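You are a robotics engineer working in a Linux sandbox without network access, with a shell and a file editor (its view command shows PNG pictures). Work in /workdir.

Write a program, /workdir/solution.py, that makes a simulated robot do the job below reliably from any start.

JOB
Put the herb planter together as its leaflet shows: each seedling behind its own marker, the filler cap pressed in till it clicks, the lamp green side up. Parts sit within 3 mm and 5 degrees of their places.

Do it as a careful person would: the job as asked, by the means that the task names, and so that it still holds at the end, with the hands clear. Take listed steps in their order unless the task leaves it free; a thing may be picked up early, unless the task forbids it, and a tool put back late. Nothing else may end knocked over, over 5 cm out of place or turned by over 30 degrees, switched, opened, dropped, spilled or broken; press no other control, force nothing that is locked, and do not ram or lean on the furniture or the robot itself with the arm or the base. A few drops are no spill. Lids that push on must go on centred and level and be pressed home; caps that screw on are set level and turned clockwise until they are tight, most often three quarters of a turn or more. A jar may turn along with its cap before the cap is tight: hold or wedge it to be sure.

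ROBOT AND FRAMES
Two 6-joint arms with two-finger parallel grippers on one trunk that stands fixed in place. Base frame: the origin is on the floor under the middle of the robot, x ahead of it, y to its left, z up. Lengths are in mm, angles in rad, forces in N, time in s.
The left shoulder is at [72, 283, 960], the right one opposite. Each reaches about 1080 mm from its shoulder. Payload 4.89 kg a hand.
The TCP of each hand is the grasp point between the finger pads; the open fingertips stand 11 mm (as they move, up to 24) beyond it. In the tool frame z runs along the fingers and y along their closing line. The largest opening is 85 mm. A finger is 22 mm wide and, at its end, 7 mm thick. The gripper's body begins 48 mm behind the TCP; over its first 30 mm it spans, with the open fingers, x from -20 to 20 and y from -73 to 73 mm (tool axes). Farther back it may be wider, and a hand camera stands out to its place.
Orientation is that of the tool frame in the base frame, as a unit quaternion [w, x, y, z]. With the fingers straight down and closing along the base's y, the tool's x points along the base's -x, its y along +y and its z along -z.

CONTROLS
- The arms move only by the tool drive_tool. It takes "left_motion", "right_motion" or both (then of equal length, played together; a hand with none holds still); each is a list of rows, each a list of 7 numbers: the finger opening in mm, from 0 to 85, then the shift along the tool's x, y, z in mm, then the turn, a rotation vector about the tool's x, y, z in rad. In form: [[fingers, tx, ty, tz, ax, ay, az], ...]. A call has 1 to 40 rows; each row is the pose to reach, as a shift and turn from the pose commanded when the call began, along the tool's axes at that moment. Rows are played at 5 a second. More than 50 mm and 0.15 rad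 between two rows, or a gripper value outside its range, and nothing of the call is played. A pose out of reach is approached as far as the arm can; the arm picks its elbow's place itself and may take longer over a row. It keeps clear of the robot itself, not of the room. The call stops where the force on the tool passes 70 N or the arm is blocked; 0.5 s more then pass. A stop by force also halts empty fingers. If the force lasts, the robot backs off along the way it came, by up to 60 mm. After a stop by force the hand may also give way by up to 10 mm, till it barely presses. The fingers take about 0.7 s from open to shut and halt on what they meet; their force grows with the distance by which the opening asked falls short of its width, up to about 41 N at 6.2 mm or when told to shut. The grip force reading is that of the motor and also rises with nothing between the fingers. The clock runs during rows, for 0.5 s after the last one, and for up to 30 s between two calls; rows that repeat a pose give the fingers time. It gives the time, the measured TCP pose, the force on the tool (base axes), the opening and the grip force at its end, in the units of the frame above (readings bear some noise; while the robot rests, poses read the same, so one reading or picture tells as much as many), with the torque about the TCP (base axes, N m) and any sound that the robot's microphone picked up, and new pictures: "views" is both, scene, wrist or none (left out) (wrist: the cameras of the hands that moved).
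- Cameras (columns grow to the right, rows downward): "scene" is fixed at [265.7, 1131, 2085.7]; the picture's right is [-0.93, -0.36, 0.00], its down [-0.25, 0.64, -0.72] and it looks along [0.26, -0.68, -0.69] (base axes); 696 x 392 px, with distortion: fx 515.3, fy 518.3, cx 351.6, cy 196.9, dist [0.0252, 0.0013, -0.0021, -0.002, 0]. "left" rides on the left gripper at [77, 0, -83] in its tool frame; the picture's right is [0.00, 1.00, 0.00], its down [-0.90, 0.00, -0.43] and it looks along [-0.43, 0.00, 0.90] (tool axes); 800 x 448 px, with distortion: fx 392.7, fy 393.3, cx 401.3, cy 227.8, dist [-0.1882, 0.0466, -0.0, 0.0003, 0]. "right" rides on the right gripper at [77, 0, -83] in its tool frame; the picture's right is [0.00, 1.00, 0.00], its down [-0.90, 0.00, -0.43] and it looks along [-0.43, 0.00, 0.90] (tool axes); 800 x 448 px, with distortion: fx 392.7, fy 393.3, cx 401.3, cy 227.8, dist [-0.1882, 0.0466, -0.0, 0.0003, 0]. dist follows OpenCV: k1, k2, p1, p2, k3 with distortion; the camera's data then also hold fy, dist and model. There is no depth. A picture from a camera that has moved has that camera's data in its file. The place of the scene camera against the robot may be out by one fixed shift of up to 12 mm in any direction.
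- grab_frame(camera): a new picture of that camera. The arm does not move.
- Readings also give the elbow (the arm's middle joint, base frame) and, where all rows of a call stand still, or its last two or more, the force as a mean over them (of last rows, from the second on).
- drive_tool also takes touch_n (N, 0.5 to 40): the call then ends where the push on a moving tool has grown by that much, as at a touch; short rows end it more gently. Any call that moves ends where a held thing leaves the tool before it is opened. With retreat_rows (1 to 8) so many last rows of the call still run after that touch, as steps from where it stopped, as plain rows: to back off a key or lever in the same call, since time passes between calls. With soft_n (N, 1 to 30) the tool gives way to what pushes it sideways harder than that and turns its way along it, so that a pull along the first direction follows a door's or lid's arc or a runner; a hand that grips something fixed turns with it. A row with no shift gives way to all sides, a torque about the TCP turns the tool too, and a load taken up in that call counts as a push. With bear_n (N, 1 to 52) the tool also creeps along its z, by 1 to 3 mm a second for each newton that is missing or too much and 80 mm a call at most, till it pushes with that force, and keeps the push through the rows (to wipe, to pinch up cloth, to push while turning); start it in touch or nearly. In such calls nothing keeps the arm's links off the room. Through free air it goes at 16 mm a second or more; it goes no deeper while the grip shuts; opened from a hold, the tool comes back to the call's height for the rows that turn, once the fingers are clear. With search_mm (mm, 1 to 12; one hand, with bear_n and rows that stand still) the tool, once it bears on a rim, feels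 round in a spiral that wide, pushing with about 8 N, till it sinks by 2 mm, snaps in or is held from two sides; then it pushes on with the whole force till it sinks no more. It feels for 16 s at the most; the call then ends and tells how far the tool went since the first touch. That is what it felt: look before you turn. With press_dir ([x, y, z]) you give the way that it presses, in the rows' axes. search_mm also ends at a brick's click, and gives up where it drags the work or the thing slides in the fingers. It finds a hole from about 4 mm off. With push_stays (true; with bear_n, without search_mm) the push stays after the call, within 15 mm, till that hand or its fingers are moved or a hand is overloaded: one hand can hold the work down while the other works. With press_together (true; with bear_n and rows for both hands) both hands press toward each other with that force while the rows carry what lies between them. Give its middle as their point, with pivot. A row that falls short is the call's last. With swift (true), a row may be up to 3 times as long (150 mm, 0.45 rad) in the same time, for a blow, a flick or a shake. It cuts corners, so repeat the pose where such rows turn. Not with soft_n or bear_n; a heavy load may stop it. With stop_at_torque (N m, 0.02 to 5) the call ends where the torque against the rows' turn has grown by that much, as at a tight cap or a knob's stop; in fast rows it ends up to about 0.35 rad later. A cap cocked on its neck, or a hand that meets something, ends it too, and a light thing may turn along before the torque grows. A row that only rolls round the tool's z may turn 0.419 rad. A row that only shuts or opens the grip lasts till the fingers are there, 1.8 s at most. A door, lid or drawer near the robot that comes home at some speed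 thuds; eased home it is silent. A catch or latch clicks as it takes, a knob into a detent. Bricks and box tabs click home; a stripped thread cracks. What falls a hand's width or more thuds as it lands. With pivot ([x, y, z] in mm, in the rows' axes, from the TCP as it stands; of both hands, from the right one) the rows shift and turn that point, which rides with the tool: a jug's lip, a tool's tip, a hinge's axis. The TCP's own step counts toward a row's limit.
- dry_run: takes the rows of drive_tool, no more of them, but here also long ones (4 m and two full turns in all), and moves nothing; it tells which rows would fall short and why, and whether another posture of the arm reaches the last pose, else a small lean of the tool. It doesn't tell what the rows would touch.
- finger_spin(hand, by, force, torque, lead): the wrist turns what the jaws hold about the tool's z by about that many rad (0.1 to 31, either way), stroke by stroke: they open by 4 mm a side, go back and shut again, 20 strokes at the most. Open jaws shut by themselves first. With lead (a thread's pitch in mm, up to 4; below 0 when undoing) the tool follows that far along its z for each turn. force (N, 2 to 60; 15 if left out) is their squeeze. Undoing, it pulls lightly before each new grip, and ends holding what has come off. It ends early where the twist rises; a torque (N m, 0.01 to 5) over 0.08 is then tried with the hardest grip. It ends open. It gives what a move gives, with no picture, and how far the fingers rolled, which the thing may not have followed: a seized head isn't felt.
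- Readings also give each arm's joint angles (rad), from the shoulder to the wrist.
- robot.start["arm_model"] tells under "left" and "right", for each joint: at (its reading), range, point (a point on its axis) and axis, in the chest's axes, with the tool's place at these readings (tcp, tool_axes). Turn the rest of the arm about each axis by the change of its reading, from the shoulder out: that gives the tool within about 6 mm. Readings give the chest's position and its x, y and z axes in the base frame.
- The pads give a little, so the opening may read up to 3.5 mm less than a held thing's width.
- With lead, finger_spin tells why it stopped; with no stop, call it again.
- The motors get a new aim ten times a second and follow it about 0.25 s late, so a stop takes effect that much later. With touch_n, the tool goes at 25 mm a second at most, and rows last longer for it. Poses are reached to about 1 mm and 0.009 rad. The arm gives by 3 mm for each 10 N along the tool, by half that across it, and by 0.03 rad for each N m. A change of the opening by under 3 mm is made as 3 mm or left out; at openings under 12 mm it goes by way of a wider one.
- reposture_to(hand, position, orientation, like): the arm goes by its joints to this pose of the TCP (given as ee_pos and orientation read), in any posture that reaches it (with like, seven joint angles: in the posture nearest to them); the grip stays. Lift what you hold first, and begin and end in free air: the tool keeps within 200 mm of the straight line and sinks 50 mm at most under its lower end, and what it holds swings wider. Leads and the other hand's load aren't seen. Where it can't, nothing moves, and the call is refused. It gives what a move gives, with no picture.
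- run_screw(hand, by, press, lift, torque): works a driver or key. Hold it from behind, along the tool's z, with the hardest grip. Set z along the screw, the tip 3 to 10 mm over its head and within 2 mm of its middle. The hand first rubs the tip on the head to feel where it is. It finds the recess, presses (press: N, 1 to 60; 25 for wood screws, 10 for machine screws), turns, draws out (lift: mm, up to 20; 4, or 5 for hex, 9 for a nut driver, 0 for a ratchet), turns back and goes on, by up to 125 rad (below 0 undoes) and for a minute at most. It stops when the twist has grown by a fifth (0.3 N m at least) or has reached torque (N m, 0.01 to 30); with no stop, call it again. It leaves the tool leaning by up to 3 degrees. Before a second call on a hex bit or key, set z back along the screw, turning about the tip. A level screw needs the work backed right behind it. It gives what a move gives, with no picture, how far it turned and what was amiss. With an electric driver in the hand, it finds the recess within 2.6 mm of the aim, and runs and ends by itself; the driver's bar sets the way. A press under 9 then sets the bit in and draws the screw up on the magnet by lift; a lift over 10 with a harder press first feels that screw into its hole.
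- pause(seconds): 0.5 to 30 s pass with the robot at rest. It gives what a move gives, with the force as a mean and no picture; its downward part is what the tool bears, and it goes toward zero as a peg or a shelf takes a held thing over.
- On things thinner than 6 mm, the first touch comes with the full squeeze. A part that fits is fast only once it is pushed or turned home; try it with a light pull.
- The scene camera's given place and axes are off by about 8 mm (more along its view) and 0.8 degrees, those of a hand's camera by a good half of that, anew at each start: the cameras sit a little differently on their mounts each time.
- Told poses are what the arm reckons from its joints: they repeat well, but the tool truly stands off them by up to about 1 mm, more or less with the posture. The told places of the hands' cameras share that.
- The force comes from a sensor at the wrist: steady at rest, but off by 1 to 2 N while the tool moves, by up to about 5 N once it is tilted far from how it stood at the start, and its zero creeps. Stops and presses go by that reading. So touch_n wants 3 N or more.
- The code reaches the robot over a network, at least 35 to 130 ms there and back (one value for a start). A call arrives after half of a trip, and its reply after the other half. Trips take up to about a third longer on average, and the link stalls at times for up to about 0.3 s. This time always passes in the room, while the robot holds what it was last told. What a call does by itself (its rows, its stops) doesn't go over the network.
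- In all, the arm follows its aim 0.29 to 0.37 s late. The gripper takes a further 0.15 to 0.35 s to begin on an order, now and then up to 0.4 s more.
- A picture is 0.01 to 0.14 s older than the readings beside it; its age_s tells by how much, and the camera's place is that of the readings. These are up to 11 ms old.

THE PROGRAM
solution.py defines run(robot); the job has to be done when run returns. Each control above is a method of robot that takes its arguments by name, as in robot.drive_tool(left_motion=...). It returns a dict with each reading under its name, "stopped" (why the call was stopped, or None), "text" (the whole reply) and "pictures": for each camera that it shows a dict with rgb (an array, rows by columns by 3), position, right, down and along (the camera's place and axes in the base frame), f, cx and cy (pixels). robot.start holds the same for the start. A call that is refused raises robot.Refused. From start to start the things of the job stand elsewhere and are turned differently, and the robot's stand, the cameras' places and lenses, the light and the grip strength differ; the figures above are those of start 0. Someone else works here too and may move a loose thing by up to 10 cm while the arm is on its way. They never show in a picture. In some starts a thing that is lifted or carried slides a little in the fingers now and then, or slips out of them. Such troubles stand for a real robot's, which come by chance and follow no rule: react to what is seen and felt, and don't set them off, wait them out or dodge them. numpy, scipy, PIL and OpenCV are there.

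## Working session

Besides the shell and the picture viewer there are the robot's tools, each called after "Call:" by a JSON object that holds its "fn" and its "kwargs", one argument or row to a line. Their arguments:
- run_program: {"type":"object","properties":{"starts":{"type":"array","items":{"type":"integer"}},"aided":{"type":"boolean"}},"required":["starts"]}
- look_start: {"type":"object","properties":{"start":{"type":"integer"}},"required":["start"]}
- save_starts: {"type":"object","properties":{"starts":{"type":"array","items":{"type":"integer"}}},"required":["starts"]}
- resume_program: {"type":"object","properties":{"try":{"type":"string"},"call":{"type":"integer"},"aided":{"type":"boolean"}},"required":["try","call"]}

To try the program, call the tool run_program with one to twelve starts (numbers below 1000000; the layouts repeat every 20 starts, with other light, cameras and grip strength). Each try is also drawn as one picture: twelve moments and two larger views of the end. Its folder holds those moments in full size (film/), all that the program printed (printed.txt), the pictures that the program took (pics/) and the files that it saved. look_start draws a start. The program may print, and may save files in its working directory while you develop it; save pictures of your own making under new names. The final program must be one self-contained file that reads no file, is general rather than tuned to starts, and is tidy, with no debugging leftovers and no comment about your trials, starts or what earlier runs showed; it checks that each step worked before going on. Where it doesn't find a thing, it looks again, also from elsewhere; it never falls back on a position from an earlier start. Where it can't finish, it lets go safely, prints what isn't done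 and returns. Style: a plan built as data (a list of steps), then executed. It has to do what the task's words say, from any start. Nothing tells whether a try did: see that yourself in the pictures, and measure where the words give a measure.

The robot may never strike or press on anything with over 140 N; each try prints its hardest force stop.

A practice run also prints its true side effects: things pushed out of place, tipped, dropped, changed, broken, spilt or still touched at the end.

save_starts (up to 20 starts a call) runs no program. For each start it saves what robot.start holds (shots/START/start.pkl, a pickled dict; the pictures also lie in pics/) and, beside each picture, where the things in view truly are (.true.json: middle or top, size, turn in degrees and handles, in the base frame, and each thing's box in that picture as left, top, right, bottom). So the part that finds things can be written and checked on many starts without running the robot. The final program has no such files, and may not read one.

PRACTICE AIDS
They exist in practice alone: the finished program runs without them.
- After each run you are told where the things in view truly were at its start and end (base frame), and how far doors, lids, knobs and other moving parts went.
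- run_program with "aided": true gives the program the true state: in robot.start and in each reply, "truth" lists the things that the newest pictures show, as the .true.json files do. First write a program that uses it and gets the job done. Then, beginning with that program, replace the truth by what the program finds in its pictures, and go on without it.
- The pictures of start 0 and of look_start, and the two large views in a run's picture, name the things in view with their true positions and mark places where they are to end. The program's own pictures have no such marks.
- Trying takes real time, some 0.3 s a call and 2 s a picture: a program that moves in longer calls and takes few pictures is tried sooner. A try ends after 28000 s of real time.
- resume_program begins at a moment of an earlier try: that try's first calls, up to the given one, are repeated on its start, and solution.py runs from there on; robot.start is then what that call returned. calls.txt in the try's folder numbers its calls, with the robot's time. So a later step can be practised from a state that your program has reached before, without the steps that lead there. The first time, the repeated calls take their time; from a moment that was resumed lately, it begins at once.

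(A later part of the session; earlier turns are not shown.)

Call:
{"fn": "run_program", "kwargs": {
  "starts": [401,406,202],
  "aided": true
}}

```text
start 401: the program crashed; ended at 12 s after 9 calls; force stops 0; side effects: herb plug sage is still touched; picture: runs/047_start401/film.png
truly, at the start (base frame, mm): planter trough middle [790.0, 50.0, 787.0], turned -90.0 degrees; water-level float middle [820.0, -370.0, 811.0], turned -90.0 degrees; planter deck middle [790.0, -205.0, 772.0], turned 0.0 degrees; net cup middle [675.0, 330.0, 785.0], turned -90.0 degrees; sage seedling middle [675.0, 255.0, 814.0], turned -90.0 degrees; sage marker middle [675.0, 410.0, 785.0], turned -90.0 degrees; net cup middle [750.0, 330.0, 785.0], turned -90.0 degrees; dill seedling middle [750.0, 255.0, 812.0], turned -90.0 degrees; dill marker middle [750.0, 410.0, 785.0], turned -90.0 degrees; net cup middle [1014.0, 385.0, 777.0], turned -29.0 degrees; mint seedling middle [825.0, 255.0, 810.0], turned -90.0 degrees; mint marker middle [825.0, 410.0, 785.0], turned -90.0 degrees; lamp post middle [665.0, -370.0, 857.0], turned -90.0 degrees; lamp post middle [735.0, -370.0, 857.0], turned -90.0 degrees; grow lamp middle [790.0, -317.0, 778.0], turned 0.0 degrees; filler cap middle [905.0, -367.0, 767.0], turned 0.0 degrees
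truly, at the end (base frame, mm): planter trough middle [790.0, 50.0, 787.0], turned -90.0 degrees; water-level float middle [820.0, -370.0, 811.0], turned -90.0 degrees; planter deck middle [790.0, -205.0, 772.0], turned 0.0 degrees; net cup middle [675.0, 330.0, 785.0], turned -90.0 degrees; sage seedling middle [675.0, 255.0, 814.0], turned -90.0 degrees; sage marker middle [675.0, 410.0, 785.0], turned -90.0 degrees; net cup middle [750.0, 330.0, 785.0], turned -90.0 degrees; dill seedling middle [750.0, 255.0, 812.0], turned -90.0 degrees; dill marker middle [750.0, 410.0, 785.0], turned -90.0 degrees; net cup middle [1014.0, 385.0, 777.0], turned -29.0 degrees; mint seedling middle [825.0, 255.0, 810.0], turned -90.0 degrees; mint marker middle [825.0, 410.0, 785.0], turned -90.0 degrees; lamp post middle [665.0, -370.0, 857.0], turned -90.0 degrees; lamp post middle [735.0, -370.0, 857.0], turned -90.0 degrees; grow lamp middle [790.0, -317.0, 778.0], turned 0.0 degrees; filler cap middle [905.0, -367.0, 767.0], turned 0.0 degrees
Traceback (most recent call last):
  File "solution.py", line 25, in run
    if not plug(robot, go, st, spot, rng, rd, f, n): break
           ~~~~^^^^^^^^^^^^^^^^^^^^^^^^^^^^^^^^^^^^
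  File "solution.py", line 38, in plug
    out.append('%.2f:%s' % (o['time_s'] - t0, rd(o)))
                            ~^^^^^^^^^^
KeyError: 'time_s'

start 406: the program crashed; ended at 12 s after 9 calls; force stops 0; side effects: herb plug sage is still touched; picture: runs/047_start406/film.png
truly, at the start (base frame, mm): planter trough middle [790.0, 0.0, 787.0], turned -90.0 degrees; water-level float middle [820.0, -420.0, 811.0], turned -90.0 degrees; planter deck middle [790.0, -255.0, 772.0], turned 0.0 degrees; net cup middle [675.0, 280.0, 785.0], turned -90.0 degrees; sage seedling middle [675.0, 205.0, 814.0], turned -90.0 degrees; sage marker middle [675.0, 360.0, 785.0], turned -90.0 degrees; net cup middle [750.0, 280.0, 785.0], turned -90.0 degrees; dill seedling middle [750.0, 205.0, 812.0], turned -90.0 degrees; dill marker middle [750.0, 360.0, 785.0], turned -90.0 degrees; net cup middle [825.0, 280.0, 785.0], turned -90.0 degrees; mint seedling middle [825.0, 205.0, 810.0], turned -90.0 degrees; mint marker middle [825.0, 360.0, 785.0], turned -90.0 degrees; lamp post middle [665.0, -420.0, 857.0], turned -90.0 degrees; lamp post middle [735.0, -420.0, 857.0], turned -90.0 degrees; grow lamp middle [790.0, -367.0, 778.0], turned 0.0 degrees; filler cap middle [905.0, -417.0, 767.0], turned 0.0 degrees
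truly, at the end (base frame, mm): planter trough middle [790.0, 0.0, 787.0], turned -90.0 degrees; water-level float middle [820.0, -420.0, 811.0], turned -90.0 degrees; planter deck middle [790.0, -255.0, 772.0], turned 0.0 degrees; net cup middle [675.0, 280.0, 785.0], turned -90.0 degrees; sage seedling middle [675.0, 205.0, 814.0], turned -90.0 degrees; sage marker middle [675.0, 360.0, 785.0], turned -90.0 degrees; net cup middle [750.0, 280.0, 785.0], turned -90.0 degrees; dill seedling middle [750.0, 205.0, 812.0], turned -90.0 degrees; dill marker middle [750.0, 360.0, 785.0], turned -90.0 degrees; net cup middle [825.0, 280.0, 785.0], turned -90.0 degrees; mint seedling middle [825.0, 205.0, 810.0], turned -90.0 degrees; mint marker middle [825.0, 360.0, 785.0], turned -90.0 degrees; lamp post middle [665.0, -420.0, 857.0], turned -90.0 degrees; lamp post middle [735.0, -420.0, 857.0], turned -90.0 degrees; grow lamp middle [790.0, -367.0, 778.0], turned 0.0 degrees; filler cap middle [905.0, -417.0, 767.0], turned 0.0 degrees
Traceback (most recent call last):
  File "solution.py", line 25, in run
    if not plug(robot, go, st, spot, rng, rd, f, n): break
           ~~~~^^^^^^^^^^^^^^^^^^^^^^^^^^^^^^^^^^^^
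  File "solution.py", line 38, in plug
    out.append('%.2f:%s' % (o['time_s'] - t0, rd(o)))
                            ~^^^^^^^^^^
KeyError: 'time_s'

start 202: the program crashed; ended at 12 s after 9 calls; force stops 0; side effects: herb plug sage is still touched; picture: runs/047_start202/film.png
truly, at the start (base frame, mm): planter trough middle [790.0, 50.0, 787.0], turned -90.0 degrees; water-level float middle [820.0, -370.0, 811.0], turned -90.0 degrees; planter deck middle [790.0, -205.0, 772.0], turned 0.0 degrees; net cup middle [675.0, 330.0, 785.0], turned -90.0 degrees; sage seedling middle [675.0, 255.0, 814.0], turned -90.0 degrees; sage marker middle [675.0, 410.0, 785.0], turned -90.0 degrees; net cup middle [750.0, 330.0, 785.0], turned -90.0 degrees; dill seedling middle [750.0, 255.0, 812.0], turned -90.0 degrees; dill marker middle [750.0, 410.0, 785.0], turned -90.0 degrees; net cup middle [920.0, 309.0, 777.0], turned -134.0 degrees; mint seedling middle [825.0, 255.0, 810.0], turned -90.0 degrees; mint marker middle [825.0, 410.0, 785.0], turned -90.0 degrees; lamp post middle [665.0, -370.0, 857.0], turned -90.0 degrees; lamp post middle [735.0, -370.0, 857.0], turned -90.0 degrees; grow lamp middle [790.0, -317.0, 778.0], turned 0.0 degrees; filler cap middle [905.0, -367.0, 767.0], turned 0.0 degrees
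truly, at the end (base frame, mm): planter trough middle [790.0, 50.0, 787.0], turned -90.0 degrees; water-level float middle [820.0, -370.0, 811.0], turned -90.0 degrees; planter deck middle [790.0, -205.0, 772.0], turned 0.0 degrees; net cup middle [675.0, 330.0, 785.0], turned -90.0 degrees; sage seedling middle [675.0, 255.0, 814.0], turned -90.0 degrees; sage marker middle [675.0, 410.0, 785.0], turned -90.0 degrees; net cup middle [750.0, 330.0, 785.0], turned -90.0 degrees; dill seedling middle [750.0, 255.0, 812.0], turned -90.0 degrees; dill marker middle [750.0, 410.0, 785.0], turned -90.0 degrees; net cup middle [920.0, 309.0, 777.0], turned -134.0 degrees; mint seedling middle [825.0, 255.0, 810.0], turned -90.0 degrees; mint marker middle [825.0, 410.0, 785.0], turned -90.0 degrees; lamp post middle [665.0, -370.0, 857.0], turned -90.0 degrees; lamp post middle [735.0, -370.0, 857.0], turned -90.0 degrees; grow lamp middle [790.0, -317.0, 778.0], turned 0.0 degrees; filler cap middle [905.0, -367.0, 767.0], turned 0.0 degrees
Traceback (most recent call last):
  File "solution.py", line 25, in run
    if not plug(robot, go, st, spot, rng, rd, f, n): break
           ~~~~^^^^^^^^^^^^^^^^^^^^^^^^^^^^^^^^^^^^
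  File "solution.py", line 38, in plug
    out.append('%.2f:%s' % (o['time_s'] - t0, rd(o)))
                            ~^^^^^^^^^^
KeyError: 'time_s'
```

```bash
cd /workdir; for r in runs/047_*; do echo $r; cut -c1-330 $r/trace.txt; done
```

```text
runs/047_start202
dict_keys(['stopped', 'text', 'every row is in reach', 'truth', 'pictures'])
runs/047_start401
dict_keys(['stopped', 'text', 'every row is in reach', 'truth', 'pictures'])
runs/047_start406
dict_keys(['stopped', 'text', 'every row is in reach', 'truth', 'pictures'])
```

```bash
cd /workdir && ls && wc -l src/*.py dev/*.py && cat src/d_arms.py
```

```text
build.sh
dev
pics
runs
shots
solution.py
src
start0
v
   120 src/a_geometry.py
   328 src/b_shapes.py
   264 src/c_vision.py
   168 src/d_arms.py
   318 src/e_bench.py
   603 src/f_steps.py
    61 dev/base.py
     8 dev/crop.py
    35 dev/dbg.py
     5 dev/e1.py
     6 dev/e10.py
    35 dev/e2.py
    37 dev/e2b.py
    33 dev/e3.py
    16 dev/e4.py
     9 dev/e5.py
    20 dev/e6.py
    34 dev/e7.py
     8 dev/e8.py
    24 dev/e9.py
    36 dev/fit0.py
   127 dev/hooks.py
    49 dev/lib.py
   132 dev/mock.py
    42 dev/pinch.py
    16 dev/pinch2.py
    12 dev/pinch3.py
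    26 dev/pinch4.py
    10 dev/refine.py
    15 dev/refit.py
    21 dev/sf.py
     6 dev/sub.py
     6 dev/sv.py
     6 dev/t1.py
    22 dev/t10.py
    15 dev/t11.py
    13 dev/t12.py
    25 dev/t13.py
    16 dev/t14.py
     8 dev/t15.py
    11 dev/t16.py
    27 dev/t17.py
    20 dev/t18.py
    17 dev/t19.py
    24 dev/t2.py
    15 dev/t20.py
    13 dev/t21.py
    20 dev/t22.py
    31 dev/t23.py
     9 dev/t24.py
    23 dev/t3.py
    52 dev/t4.py
    11 dev/t5.py
    22 dev/t6.py
    31 dev/t7.py
    31 dev/t8.py
    23 dev/t9.py
  3115 total

# ---------------------------------------------------------------- the arms

OPEN = 85.0
Posture = namedtuple('Posture', 'slack roll pan aslant bones')


class Arm:
    """One arm with its hand, its camera and what it holds."""

    def __init__(self, robot, side):
        self.robot, self.side = robot, side
        self.sign = 1 if side == 'left' else -1
        self.shoulder = np.array([60.0, 420.0 * self.sign, 960.0])
        self.mount, self.balance = np.eye(4), np.ones(3)
        self.calibrated = False
        self.opening = OPEN
        self.grip = None     # the grip in use, from the approach till the hand is clear again
        self.load = None     # the thing in the hand
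        self.gripped = None  # its pose in the tool's frame as it was taken
        self.hold = None     # that pose as it was last seen
        self.setbacks = 0    # troubles since it was taken
        self.misses = 0      # how many of them were failures to get it in
        self.sounds = ''     # what was heard since then
        self.read(robot.start)
        self.aim = self.at

    def read(self, reply):
        w, x, y, z = reply[f'{self.side}_orientation']
        self.at = pose(Rotation.from_quat([x, y, z, w]).as_matrix(), reply[f'{self.side}_ee_pos'])
        self.width = reply[f'{self.side}_grip_width']
        self.pressure = reply[f'{self.side}_finger_force']
        self.sounds += str(reply.get('heard') or '')
        self.reply = reply
        if self.load:
            self.load.at = self.at @ self.hold

    @property
    def pinches(self):
        """Whether the jaws, at rest, bear on something."""
        return self.width > self.opening + 1.5 or self.opening > 0 and self.pressure > 0.6

    def posture(self, tool):
        """The reach left at a pose, the turns of the last and the first joint, how far the tool
        leans out of the arm's plane, and points in the links."""
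        along = tool[:3, 2]
        wrist = tool[:3, 3] - 242 * along
        x, y, _ = wrist - self.shoulder
        pan = np.arctan2(y, x) + self.sign * np.arcsin(134 / max(np.hypot(x, y), 135))
        left = np.array([-np.sin(pan), np.cos(pan), 0])
        pivot = unit(np.cross(along, left))
        knee = wrist - 100 * pivot
        end = knee + 134 * self.sign * left
        span, line = np.linalg.norm(end - self.shoulder), unit(end - self.shoulder)
        near = (span ** 2 + 425 ** 2 - 392 ** 2) / (2 * span)
        elbow = self.shoulder + near * line + np.sqrt(max(425 ** 2 - near ** 2, 0)) * np.cross(line, left)
        roll = np.arctan2(-tool[:3, 0] @ np.cross(pivot, along), -tool[:3, 0] @ pivot)
        bones = [a + np.arange(count)[:, None] / count * (b - a) for a, b, count in (
            (wrist + 50 * along, wrist, 1), (wrist, knee, 3), (knee, end, 3), (end, elbow, 9))]
        return Posture(817 - span, np.degrees(roll), np.degrees(pan), 90 - angle(along, left), np.vstack(bones))

    def reaches(self, tool, spare=4):
        if angle(tool[:3, 2], -Z) > 80 - spare:
            return False
        posture = self.posture(tool)
        return spare <= posture.slack < 520 and abs(posture.roll) < 170 - spare and abs(posture.aslant) < 62 - spare

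    def drawn_in(self, tool, by=0):
        """A pose moved toward the shoulder by so much, or as far as it takes to reach it."""
        toward = unit((self.shoulder - tool[:3, 3]) * [1, 1, 0])
        while by < 400 and self.posture(shift(*toward * by) @ tool).slack < 4:
            by += 8
        return shift(*toward * by) @ tool

    def bearing(self, tool):
        """A pose's place, its turn about the upright as the last joint is wound, and its lean after that."""
        level, posture = swing(tool[:3, 2], -Z) @ tool, self.posture(tool)
        yaw = np.degrees(np.arctan2(-level[1, 0], -level[0, 0]))
        yaw += 360 * round((posture.pan + posture.roll - yaw) / 360)
        return np.r_[tool[:3, 3], yaw, rotvec(turn(Z, -yaw) @ tool @ inverse(DOWN))]

    def line(self, start, goal, stride, swivel=6, eased=False):
        """Poses on the way to a goal; what hangs upright at both ends stays upright."""
        a, b = self.bearing(start), self.bearing(goal)
        turning = abs(b[3] - a[3]) + np.degrees(np.linalg.norm(b[4:] - a[4:]))
        steps = max(apart(start, goal) / stride, turning / swivel, 0.1) * (1.5 if eased else 1)
        shares = np.linspace(0, 1, int(np.ceil(steps)) + 1)[1:]
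        if eased:
            shares = shares ** 2 * (3 - 2 * shares)
        return [shift(*c[:3]) @ turn(Z, c[3]) @ twist(c[4:]) @ DOWN for c in a + shares[:, None] * (b - a)]

    def drive(self, poses, views='none', first_opening=None, **guards):
        """Plays poses as rows. Tells why it was stopped, if it was."""
        while poses:
            count = min([40] + [k for k, tool in enumerate(poses) if k and turned(self.aim, tool) > 150])
            played, poses = poses[:count], poses[count:]
            steps = [inverse(self.aim) @ tool for tool in played]
            rows = [[float(value) for value in (self.opening, *step[:3, 3], *rotvec(step))] for step in steps]
            rows[0][0] = first_opening or rows[0][0]
            try:
                self.read(self.robot.drive_tool(**{f'{self.side}_motion': rows},
                                                views='none' if poses else views, **guards))
            except self.robot.Refused as refusal:
                raise Trouble(f'a move of the {self.side} arm was refused: {refusal}') from None
            astray = apart(played[-1], self.at) > 4 or turned(played[-1], self.at) > 2
            self.aim = self.at if astray or self.reply['stopped'] else played[-1]
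            if self.reply['stopped']:
                return self.reply['stopped']
        return None

    def move(self, *goals, look=False):
        """Goes through free air by straight lines, and takes a picture at the end if asked."""
        for corners in (goals, goals[-1:]):
            poses = [self.aim]
            for goal in corners:
                poses += self.line(poses[-1], goal, 35 if self.load else 45, eased=True)
            stopped = self.drive(poses[1:] + poses[-1:], views='wrist' if look else 'none')
            if stopped:
                raise Trouble(f'the {self.side} arm was {stopped}')
            if self.aim is not self.at:
                break
        if apart(self.at, goals[-1]) > 8:
            raise Trouble(f'the {self.side} arm fell short')
        if len(poses) > 3:
            self.aim = shift(*0.6 * (self.at[:3, 3] - self.aim[:3, 3])) @ self.aim
        return View(self.reply['pictures'][self.side], self) if look else None

    def look(self):
        """A picture from where it is, once the fingers are at rest."""
        self.fingers(self.opening)
        return View(self.robot.grab_frame(camera=self.side)['pictures'][self.side], self)

    def trim(self, goal, within=0.25):
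        """Goes to a pose close by, making up for what the arm lags behind its aim."""
        for _ in range(3):
            self.move(shift(*self.aim[:3, 3] - self.at[:3, 3]) @ goal)
            if apart(self.at, goal) < within:
                break

    def feel(self, way, stride, force=5):
        """Goes straight by so much, or till it touches something. Tells why it stopped, if it did."""
        start, was = self.aim, self.at[:3, 3]
        stopped = self.drive(self.line(start, shift(*way) @ start, stride), touch_n=force)
        if touched(stopped):
            self.aim = shift(*unit(way) * (unit(way) @ (self.at[:3, 3] - was))) @ start
        return stopped

    def push(self, force, **search):
        """Presses straight down on what it touches."""
        self.drive([self.aim] * 6, bear_n=force, press_dir=[float(-v) for v in self.aim[2, :3]], **search)
        self.aim = self.at

    def fingers(self, opening):
        self.opening = opening
        for _ in range(3):
            if not self.drive([self.aim] * 4):
                break

    def pinch(self, opening):
        """Shuts on a soft part. The jaws halt a little short and would make up for that with a jerk,
        so once they are there, no more is asked of them than they have done."""
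        self.opening = opening + 0.7
        self.drive([self.aim] * 2, first_opening=opening)
        self.fingers(self.width)


def touched(stopped):
    return 'as was asked' in (stopped or '')
```

```bash
cd /workdir && cat dev/pinch4.py && cat solution.py | tail -60 && cat build.sh
```

```text
import numpy as np
from scipy.spatial.transform import Rotation
def run(robot):
    f = open('trace.txt', 'w'); rng = np.random.default_rng(int(robot.start['left_ee_pos'][0] * 10))
    def rot(o):
        w, x, y, z = o['left_orientation']; return Rotation.from_quat([x, y, z, w])
    R0 = rot(robot.start); D = Rotation.from_matrix(np.diag([-1., 1, -1])); R = R0.as_matrix()
    st = dict(aim=np.array(robot.start['left_ee_pos']), t=0)
    Z = np.array([0, 0, 1.0])
    def go(rows, **k):
        o = robot.drive_tool(left_motion=[[float(w), *map(float, R.T @ (p - st['aim'])), 0, 0, 0] for w, p in rows], views='none', **k)
        st['aim'] = np.array(o['left_ee_pos']) if o['stopped'] else rows[-1][1]
        st['t0'], st['t'] = st['t'], o['time_s']
        return o
    def line(w, b, step=30):
        a = st['aim']; n = int(np.linalg.norm(b - a) / step) + 2
        return go([(w, a + (b - a) * s) for s in np.linspace(0, 1, n + 1)[1:]] + [(w, b)])
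    v = (R0.inv() * D).as_rotvec(); n = int(np.linalg.norm(v) / 0.1) + 1
    robot.drive_tool(left_motion=[[47, 0, 0, 0, *map(float, v * (k + 1) / n)] for k in range(n)], views='none'); R = D.as_matrix()
    yc = next(t['centre'][1] for t in robot.start['truth'] if 'trough' in t['name'])
    def rd(o): return '%.1f/%.1f%s' % (o['left_grip_width'], o['left_finger_force'], '!' if o.get('stopped') else '')
    for n in PLUGS:
        spot = np.array([675 + 75. * n, yc + 205, 834.])
        line(47, np.r_[st['aim'][:2], max(st['aim'][2], 930)]); line(47, spot + 96 * Z); line(47, spot, 12)
        if not plug(robot, go, st, spot, rng, rd, f, n): break
    line(47, st['aim'] + 96 * Z)
import numpy as np
from scipy.spatial.transform import Rotation
def run(robot):
    f = open('trace.txt', 'w'); rng = np.random.default_rng(int(robot.start['left_ee_pos'][0] * 10))
    def rot(o):
        w, x, y, z = o['left_orientation']; return Rotation.from_quat([x, y, z, w])
    R0 = rot(robot.start); D = Rotation.from_matrix(np.diag([-1., 1, -1])); R = R0.as_matrix()
    st = dict(aim=np.array(robot.start['left_ee_pos']), t=0)
    Z = np.array([0, 0, 1.0])
    def go(rows, **k):
        o = robot.drive_tool(left_motion=[[float(w), *map(float, R.T @ (p - st['aim'])), 0, 0, 0] for w, p in rows], views='none', **k)
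        st['aim'] = np.array(o['left_ee_pos']) if o['stopped'] else rows[-1][1]
        st['t0'], st['t'] = st['t'], o['time_s']
        return o
    def line(w, b, step=30):
        a = st['aim']; n = int(np.linalg.norm(b - a) / step) + 2
        return go([(w, a + (b - a) * s) for s in np.linspace(0, 1, n + 1)[1:]] + [(w, b)])
    v = (R0.inv() * D).as_rotvec(); n = int(np.linalg.norm(v) / 0.1) + 1
    robot.drive_tool(left_motion=[[47, 0, 0, 0, *map(float, v * (k + 1) / n)] for k in range(n)], views='none'); R = D.as_matrix()
    yc = next(t['centre'][1] for t in robot.start['truth'] if 'trough' in t['name'])
    def rd(o): return '%.1f/%.1f%s' % (o['left_grip_width'], o['left_finger_force'], '!' if o.get('stopped') else '')
    for n in PLUGS:
        spot = np.array([675 + 75. * n, yc + 205, 834.])
        line(47, np.r_[st['aim'][:2], max(st['aim'][2], 930)]); line(47, spot + 96 * Z); line(47, spot, 12)
        if not plug(robot, go, st, spot, rng, rd, f, n): break
    line(47, st['aim'] + 96 * Z)
PLUGS = (0, 1)
def plug(robot, go, st, spot, rng, rd, f, n):
    Z = np.array([0, 0, 1.0])
    print(robot.dry_run(left_motion=[[47, 0, 0, 0, 0, 0, 0]]).keys(), file=f)
    for k in range(3):
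        p = spot + rng.uniform(-1, 1, 3) * [1, 0.8, 0.5]
        go([(47, st['aim'])] * 2 + [(47, p)] * 2)
        o = go([((31, 33)[n], p + 0.6 * Z)]); t0 = st['t0']; out = ['%.2f:%s' % (o['time_s'] - t0, rd(o))]
        for j in range(16):
            o = robot.dry_run(left_motion=[[31, 0, 0, 0, 0, 0, 0]])
            if 'left_grip_width' not in o: o = robot.grab_frame(camera='left')
            out.append('%.2f:%s' % (o['time_s'] - t0, rd(o)))
            if o['time_s'] - t0 > 2.3: break
        print(n, *out, file=f); f.flush()
    go([(47, st['aim'])] * 3)
    return True
#!/bin/bash
# [X="python lines"] build.sh [RUN CALL]  dev build, optionally resuming from a saved state
cd /workdir; cat src/*.py dev/hooks.py > solution.py
if [ -n "$1" ]; then echo "RESUME = ($2, '$(base64 -w0 runs/$1/state$(printf %03d $2).pkl)')" >> solution.py; fi
echo "$X" >> solution.py
python -c "import ast;ast.parse(open('solution.py').read())"
```

```bash
cd /workdir && cat src/f_steps.py | head -330
```

```text
# ---------------------------------------------------------------- the plan

# point: where the pads meet the part; heading: 0 closes along its y; bite: how far the
# fingertips go beyond the point; squeeze and spread: the openings to hold and to clear it;
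# tilts: how far the tool may lean from the part's z; cost: how much other grips are preferred;
# soft: the part bears only a few newtons; face: for a part that lies flat, the side of it that is
# up. That then takes the place of its z, and the pads' lowest corners go down to what it lies on.
Grip = namedtuple('Grip', 'point heading width bite squeeze spread tilts cost soft face', defaults=(False, 0))
UPRIGHT = (0, 10, 20, 30, 38, 45, 52, -10, -20, -30, -38, -45, -52)
STEEP = (52, 60, 70, -60, -70)
CROSSWISE = (77, 90, 105, -77, -90, -105)
UPENDED = (120, 135, -120, -135)
ASLANT = (0, 20, -20, 32, -32, 45, -45)
GRIPS = {
    'float': [Grip((0, 0, -16), 0, 12, 10, 0, 32, UPRIGHT[:7], 0),
              Grip((0, 0, -22), 0, 12, 2, 0, 32, STEEP, 15),
              Grip((0, 0, -50), 0, 12, 6, 0, 32, CROSSWISE, 10)],
    'deck': [*[Grip((x, 12, -8), heading, width, bite, 0, width + 12, tilts, cost)
               for x in (-36, 36) for heading in (90, 270) for width, bite, tilts, cost in (
                   (30, 11, (0,), 0), (30, 5, (0,), 15), (33, 8, (14, -14), 15), (36, 4, (26, -26), 30))],
             *[Grip((0, -34.4, -4), heading, 51, 4.5, 0, 62, (0,), 40) for heading in (0, 180)]],
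    'cup': [Grip((0, 0, -5), 0, 56, 15, 48.5, 68, UPRIGHT, 0),
            Grip((0, 0, -5), 0, 56, 7, 48.5, 68, UPRIGHT + STEEP[1:], 16),
            Grip((0, 0, -7), 0, 56, 10, 48.5, 68, CROSSWISE, 0),
            Grip((0, 0, -38), 0, 39, 6, 35, 62, UPENDED, 10)],
    'seedling': [Grip((0, 0, -8), 0, 35, 7, 31, 47, UPRIGHT + STEEP[1:], 0, soft=True),
                 Grip((0, 0, -6), 0, 35, 5, 31, 47, UPRIGHT[:2], 15, soft=True),
                 Grip((0, 0, -12), 0, 35, 10, 31, 47, CROSSWISE, 0, soft=True)],
    'marker': [*[Grip((0, 0, -7), heading, 38, bite, 0, 49, tilts, 28 - 2 * bite) for heading in (90, 270)
                 for bite, tilts in ((14, UPRIGHT), (9, UPRIGHT + STEEP[1:] + UPENDED))],
               *[Grip((0, 0, -12), heading, 3, 8, 0, 18, (0, 20, 35, 50, 65, -20, -35, -50, -65), 25)
                 for heading in (0, 180)],
               *[Grip(point, heading + back, width, 0.3, 0, width + 8, (tilt,), cost + abs(tilt) / 2, face=face)
                 for point, heading, width, tilts, cost in (
                     ((0, 0, -7), 90, 38, ASLANT, 15), ((0, 0, -38), 90, 12, ASLANT, 25), ((0, 0, -25), 0, 50, (0,), 35),
                     ((13, 0, -13), 0, 26, ASLANT[3:], 30), ((-13, 0, -13), 0, 26, ASLANT[3:], 30))
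                 for tilt in tilts for face in (1, -1) for back in (0, 180)]],
    'cap': [Grip((0, 0, -5), 0, 36, 6.3, 33, 48, UPRIGHT[:1], 0),
            Grip((0, 0, -5), 0, 36, 4.5, 33, 48, UPRIGHT, 6),
            Grip((0, 0, -7), 0, 36, -2, 33, 48, (45, 52, 60, -45, -52) + UPENDED, 15)],
    'post': [Grip((0, 0, -40), 0, 14, 14, 0, 34, UPRIGHT[:7], 0),
             Grip((0, 0, -65), 0, 14, 14, 0, 34, UPRIGHT[3:7], -3),
             *[Grip((0, 0, -65), 0, 14, bite, 0, 34, (tilt, -tilt), 30 - 3 * bite)
               for tilt, bite in ((70, 2), (60, 0), (48, -2.5))],
             Grip((0, 0, -100), 0, 14, 5, 0, 34, (90, -90), 10)],
    'lamp': [Grip((x, 0, -6), heading, 36, bite, 0, 50, UPRIGHT, abs(x) / 3 + 34 - 2 * bite)
             for bite in (17, 9) for x in (0, -25, 25, -50, 50) for heading in (0, 180)],
}
FINGERTIPS = Grip((0, 0, 0), 0, 0, 0, 0, 0, UPRIGHT[:3], 0)

# gauges: the big parts on which the right and the left camera are calibrated.
Survey = namedtuple('Survey', 'title gauges')
# seat: the part's top on its base; entry: how far it goes in; hover: how far over its seat it is
# lined up; drop: how far over it it may be let go; push: the force with which it may feel for its
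# hole; hides: it hides its base from the hand that holds it; loose: its seat does not centre it,
# so it is measured more closely.
Insert = namedtuple('Insert', 'title kind base seat entry hover drop push hides loose', defaults=(0, 10, False, False))
Press = namedtuple('Press', 'title kind forces')
Check = namedtuple('Check', 'title')

COLUMNS = {'sage': -CUP_PITCH, 'dill': 0.0, 'mint': CUP_PITCH}
PLAN = [
    Survey('find the parts', ('deck', 'trough')),
    Insert('float into its tube', 'float', 'trough', (*FLOAT_AT, 36), 35, 50),
    Insert('deck onto the trough', 'deck', 'trough', (0, 0, 10), 6, 56, drop=2, hides=True),
    *[Insert(f'net cup for the {herb}', 'cup', 'deck', (COLUMNS[herb], CUP_ROW, 10), 45, 60, drop=16)
      for herb in reversed(HERBS)],
    *[Insert(f'{herb} seedling', f'{herb} seedling', 'deck', (COLUMNS[herb], CUP_ROW, 27), 53, 66,
             drop=10, push=0, loose=True) for herb in HERBS],
    *[Insert(f'{herb} marker', f'{herb} marker', 'deck', (COLUMNS[herb], SLOT_ROW, 26), 24, 38, drop=6)
      for herb in HERBS],
    Insert('filler cap into its hole', 'cap', 'deck', (*CAP_AT, 14), 5, 26, drop=3),
    Press('filler cap pressed till it clicks', 'cap', (12, 20, 28, 36, 44, 52)),
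    Insert('left post', 'post', 'deck', (-POST_SPAN, CUP_ROW, 154), 45, 67),
    Insert('right post', 'post', 'deck', (POST_SPAN, CUP_ROW, 154), 45, 67),
    Insert('lamp, green side up', 'lamp', 'deck', (0, CUP_ROW, 151), 19, 34, hides=True),
    Check('last look at the planter'),
]
MOST_TRIES = 12

# ---------------------------------------------------------------- handling parts

STAND_OFF = 70.0
PAD_GIVE = 0.1  # mm for each N of grip
IN_HAND = (0.3, 0.8, 0.3, 0.5, 0.5, 0.8)  # likely errors of a held part as it was gripped
# How it may have slid since, the commoner way first: how far sunk, how far swung, and likely errors.
SLIDES = [((2.5, 5, 8, 11, -3, -7, -11), (0,), (0.4, 1.2, 0.3, 0.6, 0.6, 1.5)),
          ((0, 6, -6), (-5, 5, -10, 10, -16, 16), (0.5, 4, 0.5, 2, 0.6, 3))]
SIDESTEPS = (0, 0, 3, -3, 5.5, -5.5)  # along the camera's sight, for one try at a seat after another
# A pose to take a part from or bring it to; lax: how much of the usual room the hand may do without.
Berth = namedtuple('Berth', 'at entry hover drop push lax', defaults=(0,))
Way = namedtuple('Way', 'cost arm grip hold tool')  # hold: the tool in the part's frame
LAXITIES = (0, 3)


def holds(shape, grips):
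    """The ways to grip a part: their cost, the grip, and the tool in the part's frame."""
    ways = []
    for grip in grips:
        for tilt in grip.tilts:
            tool = shift(*grip.point) @ turn(X, 90 * grip.face) @ turn(Z, grip.heading) @ turn(Y, -tilt) @ DOWN
            tool = tool @ shift(-11 * np.sign(tilt) * abs(grip.face), 0, grip.bite - fingertip(grip.width))
            if shape.distance(carry(tool, hand_points(grip.spread)[2]), 20).min() > 3:
                ways.append((grip.cost + 3 * (tilt < 0), grip, tool))
    return ways


def squared(held, planned, point):
    """A part's pose in the tool's frame, once the pads have centred it and squared it to themselves."""
    axes = swing(held[:3, :3] @ planned[1, :3], Y) @ pose(held[:3, :3])
    return shift(*carry(held, point) * [1, 0, 1]) @ axes @ shift(*-point)


def seen_in_hand(views, kind, gripped, squash):
    """A held part's fit in the tool's frame, and whether it has slid from the pose it was gripped in."""
    down, pads = -views[-1].tool[2, :3], 12 * Z
    views, frame = [view.in_tool_frame() for view in views], shift(*pads) @ swing(Z, down * [1, 0, 1])

    def seen(guess, freedom):
        found = fit(views, kind, squash @ guess, freedom, frame=frame)
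        return found._replace(at=found.at @ inverse(squash @ guess) @ guess)

    best = first = seen(gripped, IN_HAND)
    for depths, swings, freedom in SLIDES:
        if best.edges < 0.82:
            fits = [seen(shift(*sunk * down) @ about(pads, turn(Y, swung)) @ gripped, freedom)
                    for sunk, swung in product(depths, swings)]
            best = max([best] + [found for found in fits if good(found)
                                 and min(found.edges - best.edges, merit(found) - merit(best)) > 0.1], key=merit)
    return best, best is not first


def sits(shape, at, seat, within=3.0):
    """Whether a pose is that of a seat, within so many mm, and five degrees for every three of them."""
    seat = nearest(shape, seat, at)
    x, y, _ = carry(at - seat, -Z * min(shape.height / 2, 25))
    return max(np.hypot(x, y), abs(carry(at - seat, shape.skin)[:, 2]).max() - 0.8, 0.6 * turned(at, seat)) < within


class Hands(Bench):
    """Takes parts up and puts them down."""

    def best_way(self, arm, grip, hold, thing, berth, limit=np.inf):
        """The easiest way for the hand to meet a part in a berth; its cost is endless if there is none."""
        things, lax, best = self.others(thing), berth.lax, Way(np.inf, arm, grip, hold, None)
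        floor = min(self.table + BOARD, carry(berth.at, thing.shape.skin)[:, 2].min())
        for count, spun in enumerate(spins(thing.shape, berth.at)):
            tool = spun @ hold
            lean = angle(tool[:3, 2], -Z)
            cost = lean / 10 + (lean / 17) ** 2 + 40 * count * thing.shape.half_turn
            if cost > min(limit, best.cost) or not all(
                    arm.reaches(stop, 4 - lax) for stop in (tool, tool @ shift(z=-STAND_OFF), shift(z=berth.hover) @ tool)):
                continue
            posture = arm.posture(tool)
            cost += abs(posture.roll) / 60 + 60 / (posture.slack + 5)
            cost += 12 * sum(apart(tool, failed) < 15 and turned(tool, failed) < 25 for failed in self.letdowns)
            if cost > min(limit, best.cost):
                continue
            gaps, drop = self.gaps(arm, tool, grip.width, things, floor=floor), berth.drop
            for _ in range(4):
                if drop and -drop - lax < gaps.min() < 0:
                    rise = min(0.3 - gaps.min(), drop)
                    tool, drop = shift(z=rise) @ tool, drop - rise
                    gaps = self.gaps(arm, tool, grip.width, things, floor=floor)
            passes = [(tool @ shift(z=-back), grip.spread) for back in (0, 15, 35, STAND_OFF)]
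            for stop, opening in passes + [(shift(z=berth.hover * share) @ tool, grip.width) for share in (0.5, 1)]:
                if gaps.min() >= -lax:
                    gaps = np.minimum(gaps, self.gaps(arm, stop, opening, things, floor=floor))
            cost += 6 * np.sum(np.clip(1 - gaps / 10, 0, 1) ** 2)
            if gaps.min() >= -lax and cost < best.cost:
                best = Way(cost, arm, grip, hold, tool)
        return best

    def way_in(self, arm, berth):
        """The way to bring the held thing into a berth, if need be with less than the usual room."""
        for lax in LAXITIES:
            way = self.best_way(arm, arm.grip, inverse(arm.hold), arm.load, berth._replace(lax=lax))
            if way.cost < np.inf:
                return way
        return None

    def choose(self, thing, start, goal, options):
        """The arm and grip with which a thing can be both taken from one berth and put into another."""
        best = Way(np.inf, None, None, None, None)
        for cost, arm, grip, hold in options:
            take = self.best_way(arm, grip, hold, thing, start, best.cost - cost)
            cost += take.cost
            if cost < best.cost:
                cost += self.best_way(arm, grip, hold, thing, goal, best.cost - cost).cost
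                best = take._replace(cost=cost) if cost < best.cost else best
        return best

    def options(self, thing, berth=None):
        """All arms and grips for a thing, or those that can meet it in a berth."""
        return [(cost, arm, grip, hold) for cost, grip, hold in holds(thing.shape, GRIPS[thing.family])
                for arm in self.arms if not berth or self.best_way(arm, grip, hold, thing, berth).cost < np.inf]

    def rests(self, thing, at):
        """Berths in which a thing may wait: in its holder, where it is at a pose, or in front of the trough."""
        shape, lying = thing.shape, Thing(thing.kind, at)
        if thing.stand is not None:
            yield Berth(thing.stand, shape.socket, 60, 3, 8 * (not shape.leafy))
        spots = [(*lying.middle[:2], lying.skin[:, 2].min())]
        spots += [(*carry(trough.at, (0, -125, 0))[:2], self.table) for trough in self.all('trough')]
        leans = [0] * (0 in shape.stands) + [lean for lean in shape.lies if lean < 120]
        for spot, lean in product(spots, leans):
            for yaw in range(0, 360, 30) if lean else [0]:
                rest = shift(*spot) @ shape.resting(turn(X, lean), yaw)
                skin = carry(rest, shape.skin)
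                if (spot[2] < self.table + 12 and skin[:, 0].min() > WORKSPACE[0, 0] + 25
                        and all(other.distance(skin, 10).min() > 8 for other in self.others(thing))):
                    yield Berth(rest, 0, 40, 4, 0)

    def detour(self, thing, start, goal):
        """A way to a rest from which a thing can go to its goal, or else to one at which it
        at least lies in the open or is no longer upside down."""
        takes, puts = self.options(thing, start), self.options(thing, goal)
        best = Way(np.inf, None, None, None, None), None
        for rest in self.rests(thing, thing.at):
            way = self.choose(thing, start, rest, takes)
            if way.cost < best[0].cost:
                onward = self.choose(thing, rest._replace(drop=0), goal, puts).cost
                gain = thing.at[2, 2] < -0.5 or np.linalg.norm(Thing(thing.kind, rest.at).middle - thing.middle) > 45
                cost = way.cost + (min(onward, 200) if gain else onward)
                best = (way._replace(cost=cost), rest) if cost < best[0].cost else best
        return best

    def pick(self, things, goal):
        """The thing that is the easiest to bring to a goal, the way to take it, and the rest
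        at which it has to change grips, if any."""
        for lax in LAXITIES:
            starts = {thing: Berth(thing.at, 0, goal.hover, 0, 0, lax) for thing in things}
            ways = {thing: self.choose(thing, start, goal, self.options(thing)) for thing, start in starts.items()}
            thing = min(ways, key=lambda thing: ways[thing].cost)
            way, rest = (ways[thing], None) if ways[thing].cost < np.inf else self.detour(thing, starts[thing], goal)
            if way.cost < np.inf:
                return thing, way, rest
        thing.doubtful = True
        raise Trouble(f'there is no way to grip the {thing.kind}')

    def fetch(self, thing, way, rise):
        """Takes a thing and lifts it clear."""
        arm, grip, hold = way.arm, way.grip, inverse(thing.at) @ way.tool
        arm.opening = grip.spread
        views = [self.go(arm, way.tool @ shift(z=-STAND_OFF), look=True)]
        self.letdowns.append(way.tool)
        self.confirm(thing, views)
        arm.move(thing.at @ hold @ shift(z=-STAND_OFF))
        thing.doubtful, arm.grip = True, grip
        if arm.feel(arm.aim[:3, 2] * STAND_OFF, 5):
            if apart(arm.at, thing.at @ hold) > 3:
                raise Trouble(f'the hand met something on its way to the {thing.kind}')
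            hold = inverse(thing.at) @ arm.aim @ shift(z=-1.5)
        views.append(arm.move(thing.at @ hold, look=True))
        for some in (views[1:], views):
            self.confirm(thing, some)
        miss = carry(inverse(arm.at), (thing.at @ hold)[:3, 3]) * [1, 1, 0]
        if np.linalg.norm(miss) > 0.7:
            arm.move(arm.aim @ shift(*miss))
        if grip.face:
            arm.feel(-Z * 4, 0.6, force=3)
        held = inverse(arm.at) @ thing.at
        (arm.pinch if grip.soft else arm.fingers)(grip.squeeze)
        if not (arm.pinches or grip.soft) or not (grip.squeeze or grip.width) - 4 < arm.width < grip.width + 3:
            raise Trouble(f'the fingers missed the {thing.kind}')
        self.letdowns.pop()
        if thing.stand is None and self.holder(thing):
            self.things, thing.stand = self.things + self.holder(thing), thing.at
        thing.home, thing.doubtful = thing.at, False
        arm.load, arm.setbacks, arm.misses, arm.sounds = thing, 0, 0, ''
        arm.hold = arm.gripped = squared(held, inverse(hold), carry(hold, fingertip(grip.width) * Z))
        self.look_at_load(arm, [arm.move(shift(z=rise) @ arm.aim, look=True)])

    def look_at_load(self, arm, views):
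        """Sees how the held thing sits in the fingers, and whether it is still there."""
        thing, grip, tool = arm.load, arm.grip, views[-1].tool
        span = arm.width + PAD_GIVE * arm.pressure
        squash = pose(np.diag([1, np.clip(span / grip.width, 0.8, 1) if grip.squeeze else 1, 1]))
        found, slid = seen_in_hand(views, thing.kind, arm.gripped, squash)
        if slid:
            arm.gripped = found.at
        if not arm.pinches and (found.edges < 0.5 or found.colours < 0.45 or not grip.soft):
            arm.load, thing.doubtful = None, True
            raise Trouble(f'the {thing.kind} has left the {arm.side} hand')
        arm.hold = found.at if good(found) else arm.gripped
        thing.at = tool @ arm.hold

    def lower(self, arm, goal, berth, early):
        """Lowers the held thing by feel till the tool is at its goal, or early mm over it.
        Returns how far it stayed over that."""
        def left():
            return arm.at[2, 3] - goal[2, 3] - early

        stopped = arm.feel(-Z * max(0.1, left() + early - berth.entry - 4), 3.5)
        if not stopped:
            arm.trim(shift(z=berth.entry + 4) @ goal)
        beyond = 3 if berth.push and not early else 0.5 - min(early, 0.5)
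        for height, stride in ((berth.entry - early - 6, 1.2), (6, 3.5), (-beyond, 1.2)):
            if not stopped and left() > max(height, -beyond) + 0.5:
                stopped = arm.feel(-Z * (left() - max(height, -beyond)), stride)
        for search in ({}, {'search_mm': 3}, {'search_mm': 3}):
            if touched(stopped) and berth.push and left() > 2:
                arm.push(berth.push, **search)
                if search and left() > berth.entry - early - 3:
                    break
        return left()

    def release(self, arm):
        """Opens the fingers and draws the hand back. Returns a picture of what it has left."""
        if arm.load:
            arm.load.doubtful, arm.load = True, None
        arm.fingers(arm.grip.spread)
        arm.grip = None
        return arm.move(arm.drawn_in(arm.aim @ shift(z=-STAND_OFF)), look=True)

    def set_down(self, arm, berths):
        """Puts the held thing into the first of the berths that takes it."""
        for berth in berths:
            if way := self.way_in(arm, berth):
                self.go(arm, shift(z=berth.hover) @ way.tool)
                if self.lower(arm, way.tool, berth, 0) < max(6, berth.entry / 2):
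                    break
                arm.move(shift(z=way.tool[2, 3] + berth.hover - arm.aim[2, 3]) @ arm.aim)
        else:
            arm.feel(-Z * (arm.load.skin[:, 2].min() - self.table), 3.5)
        self.release(arm)

    def put_back(self, arm):
        thing = arm.load
```

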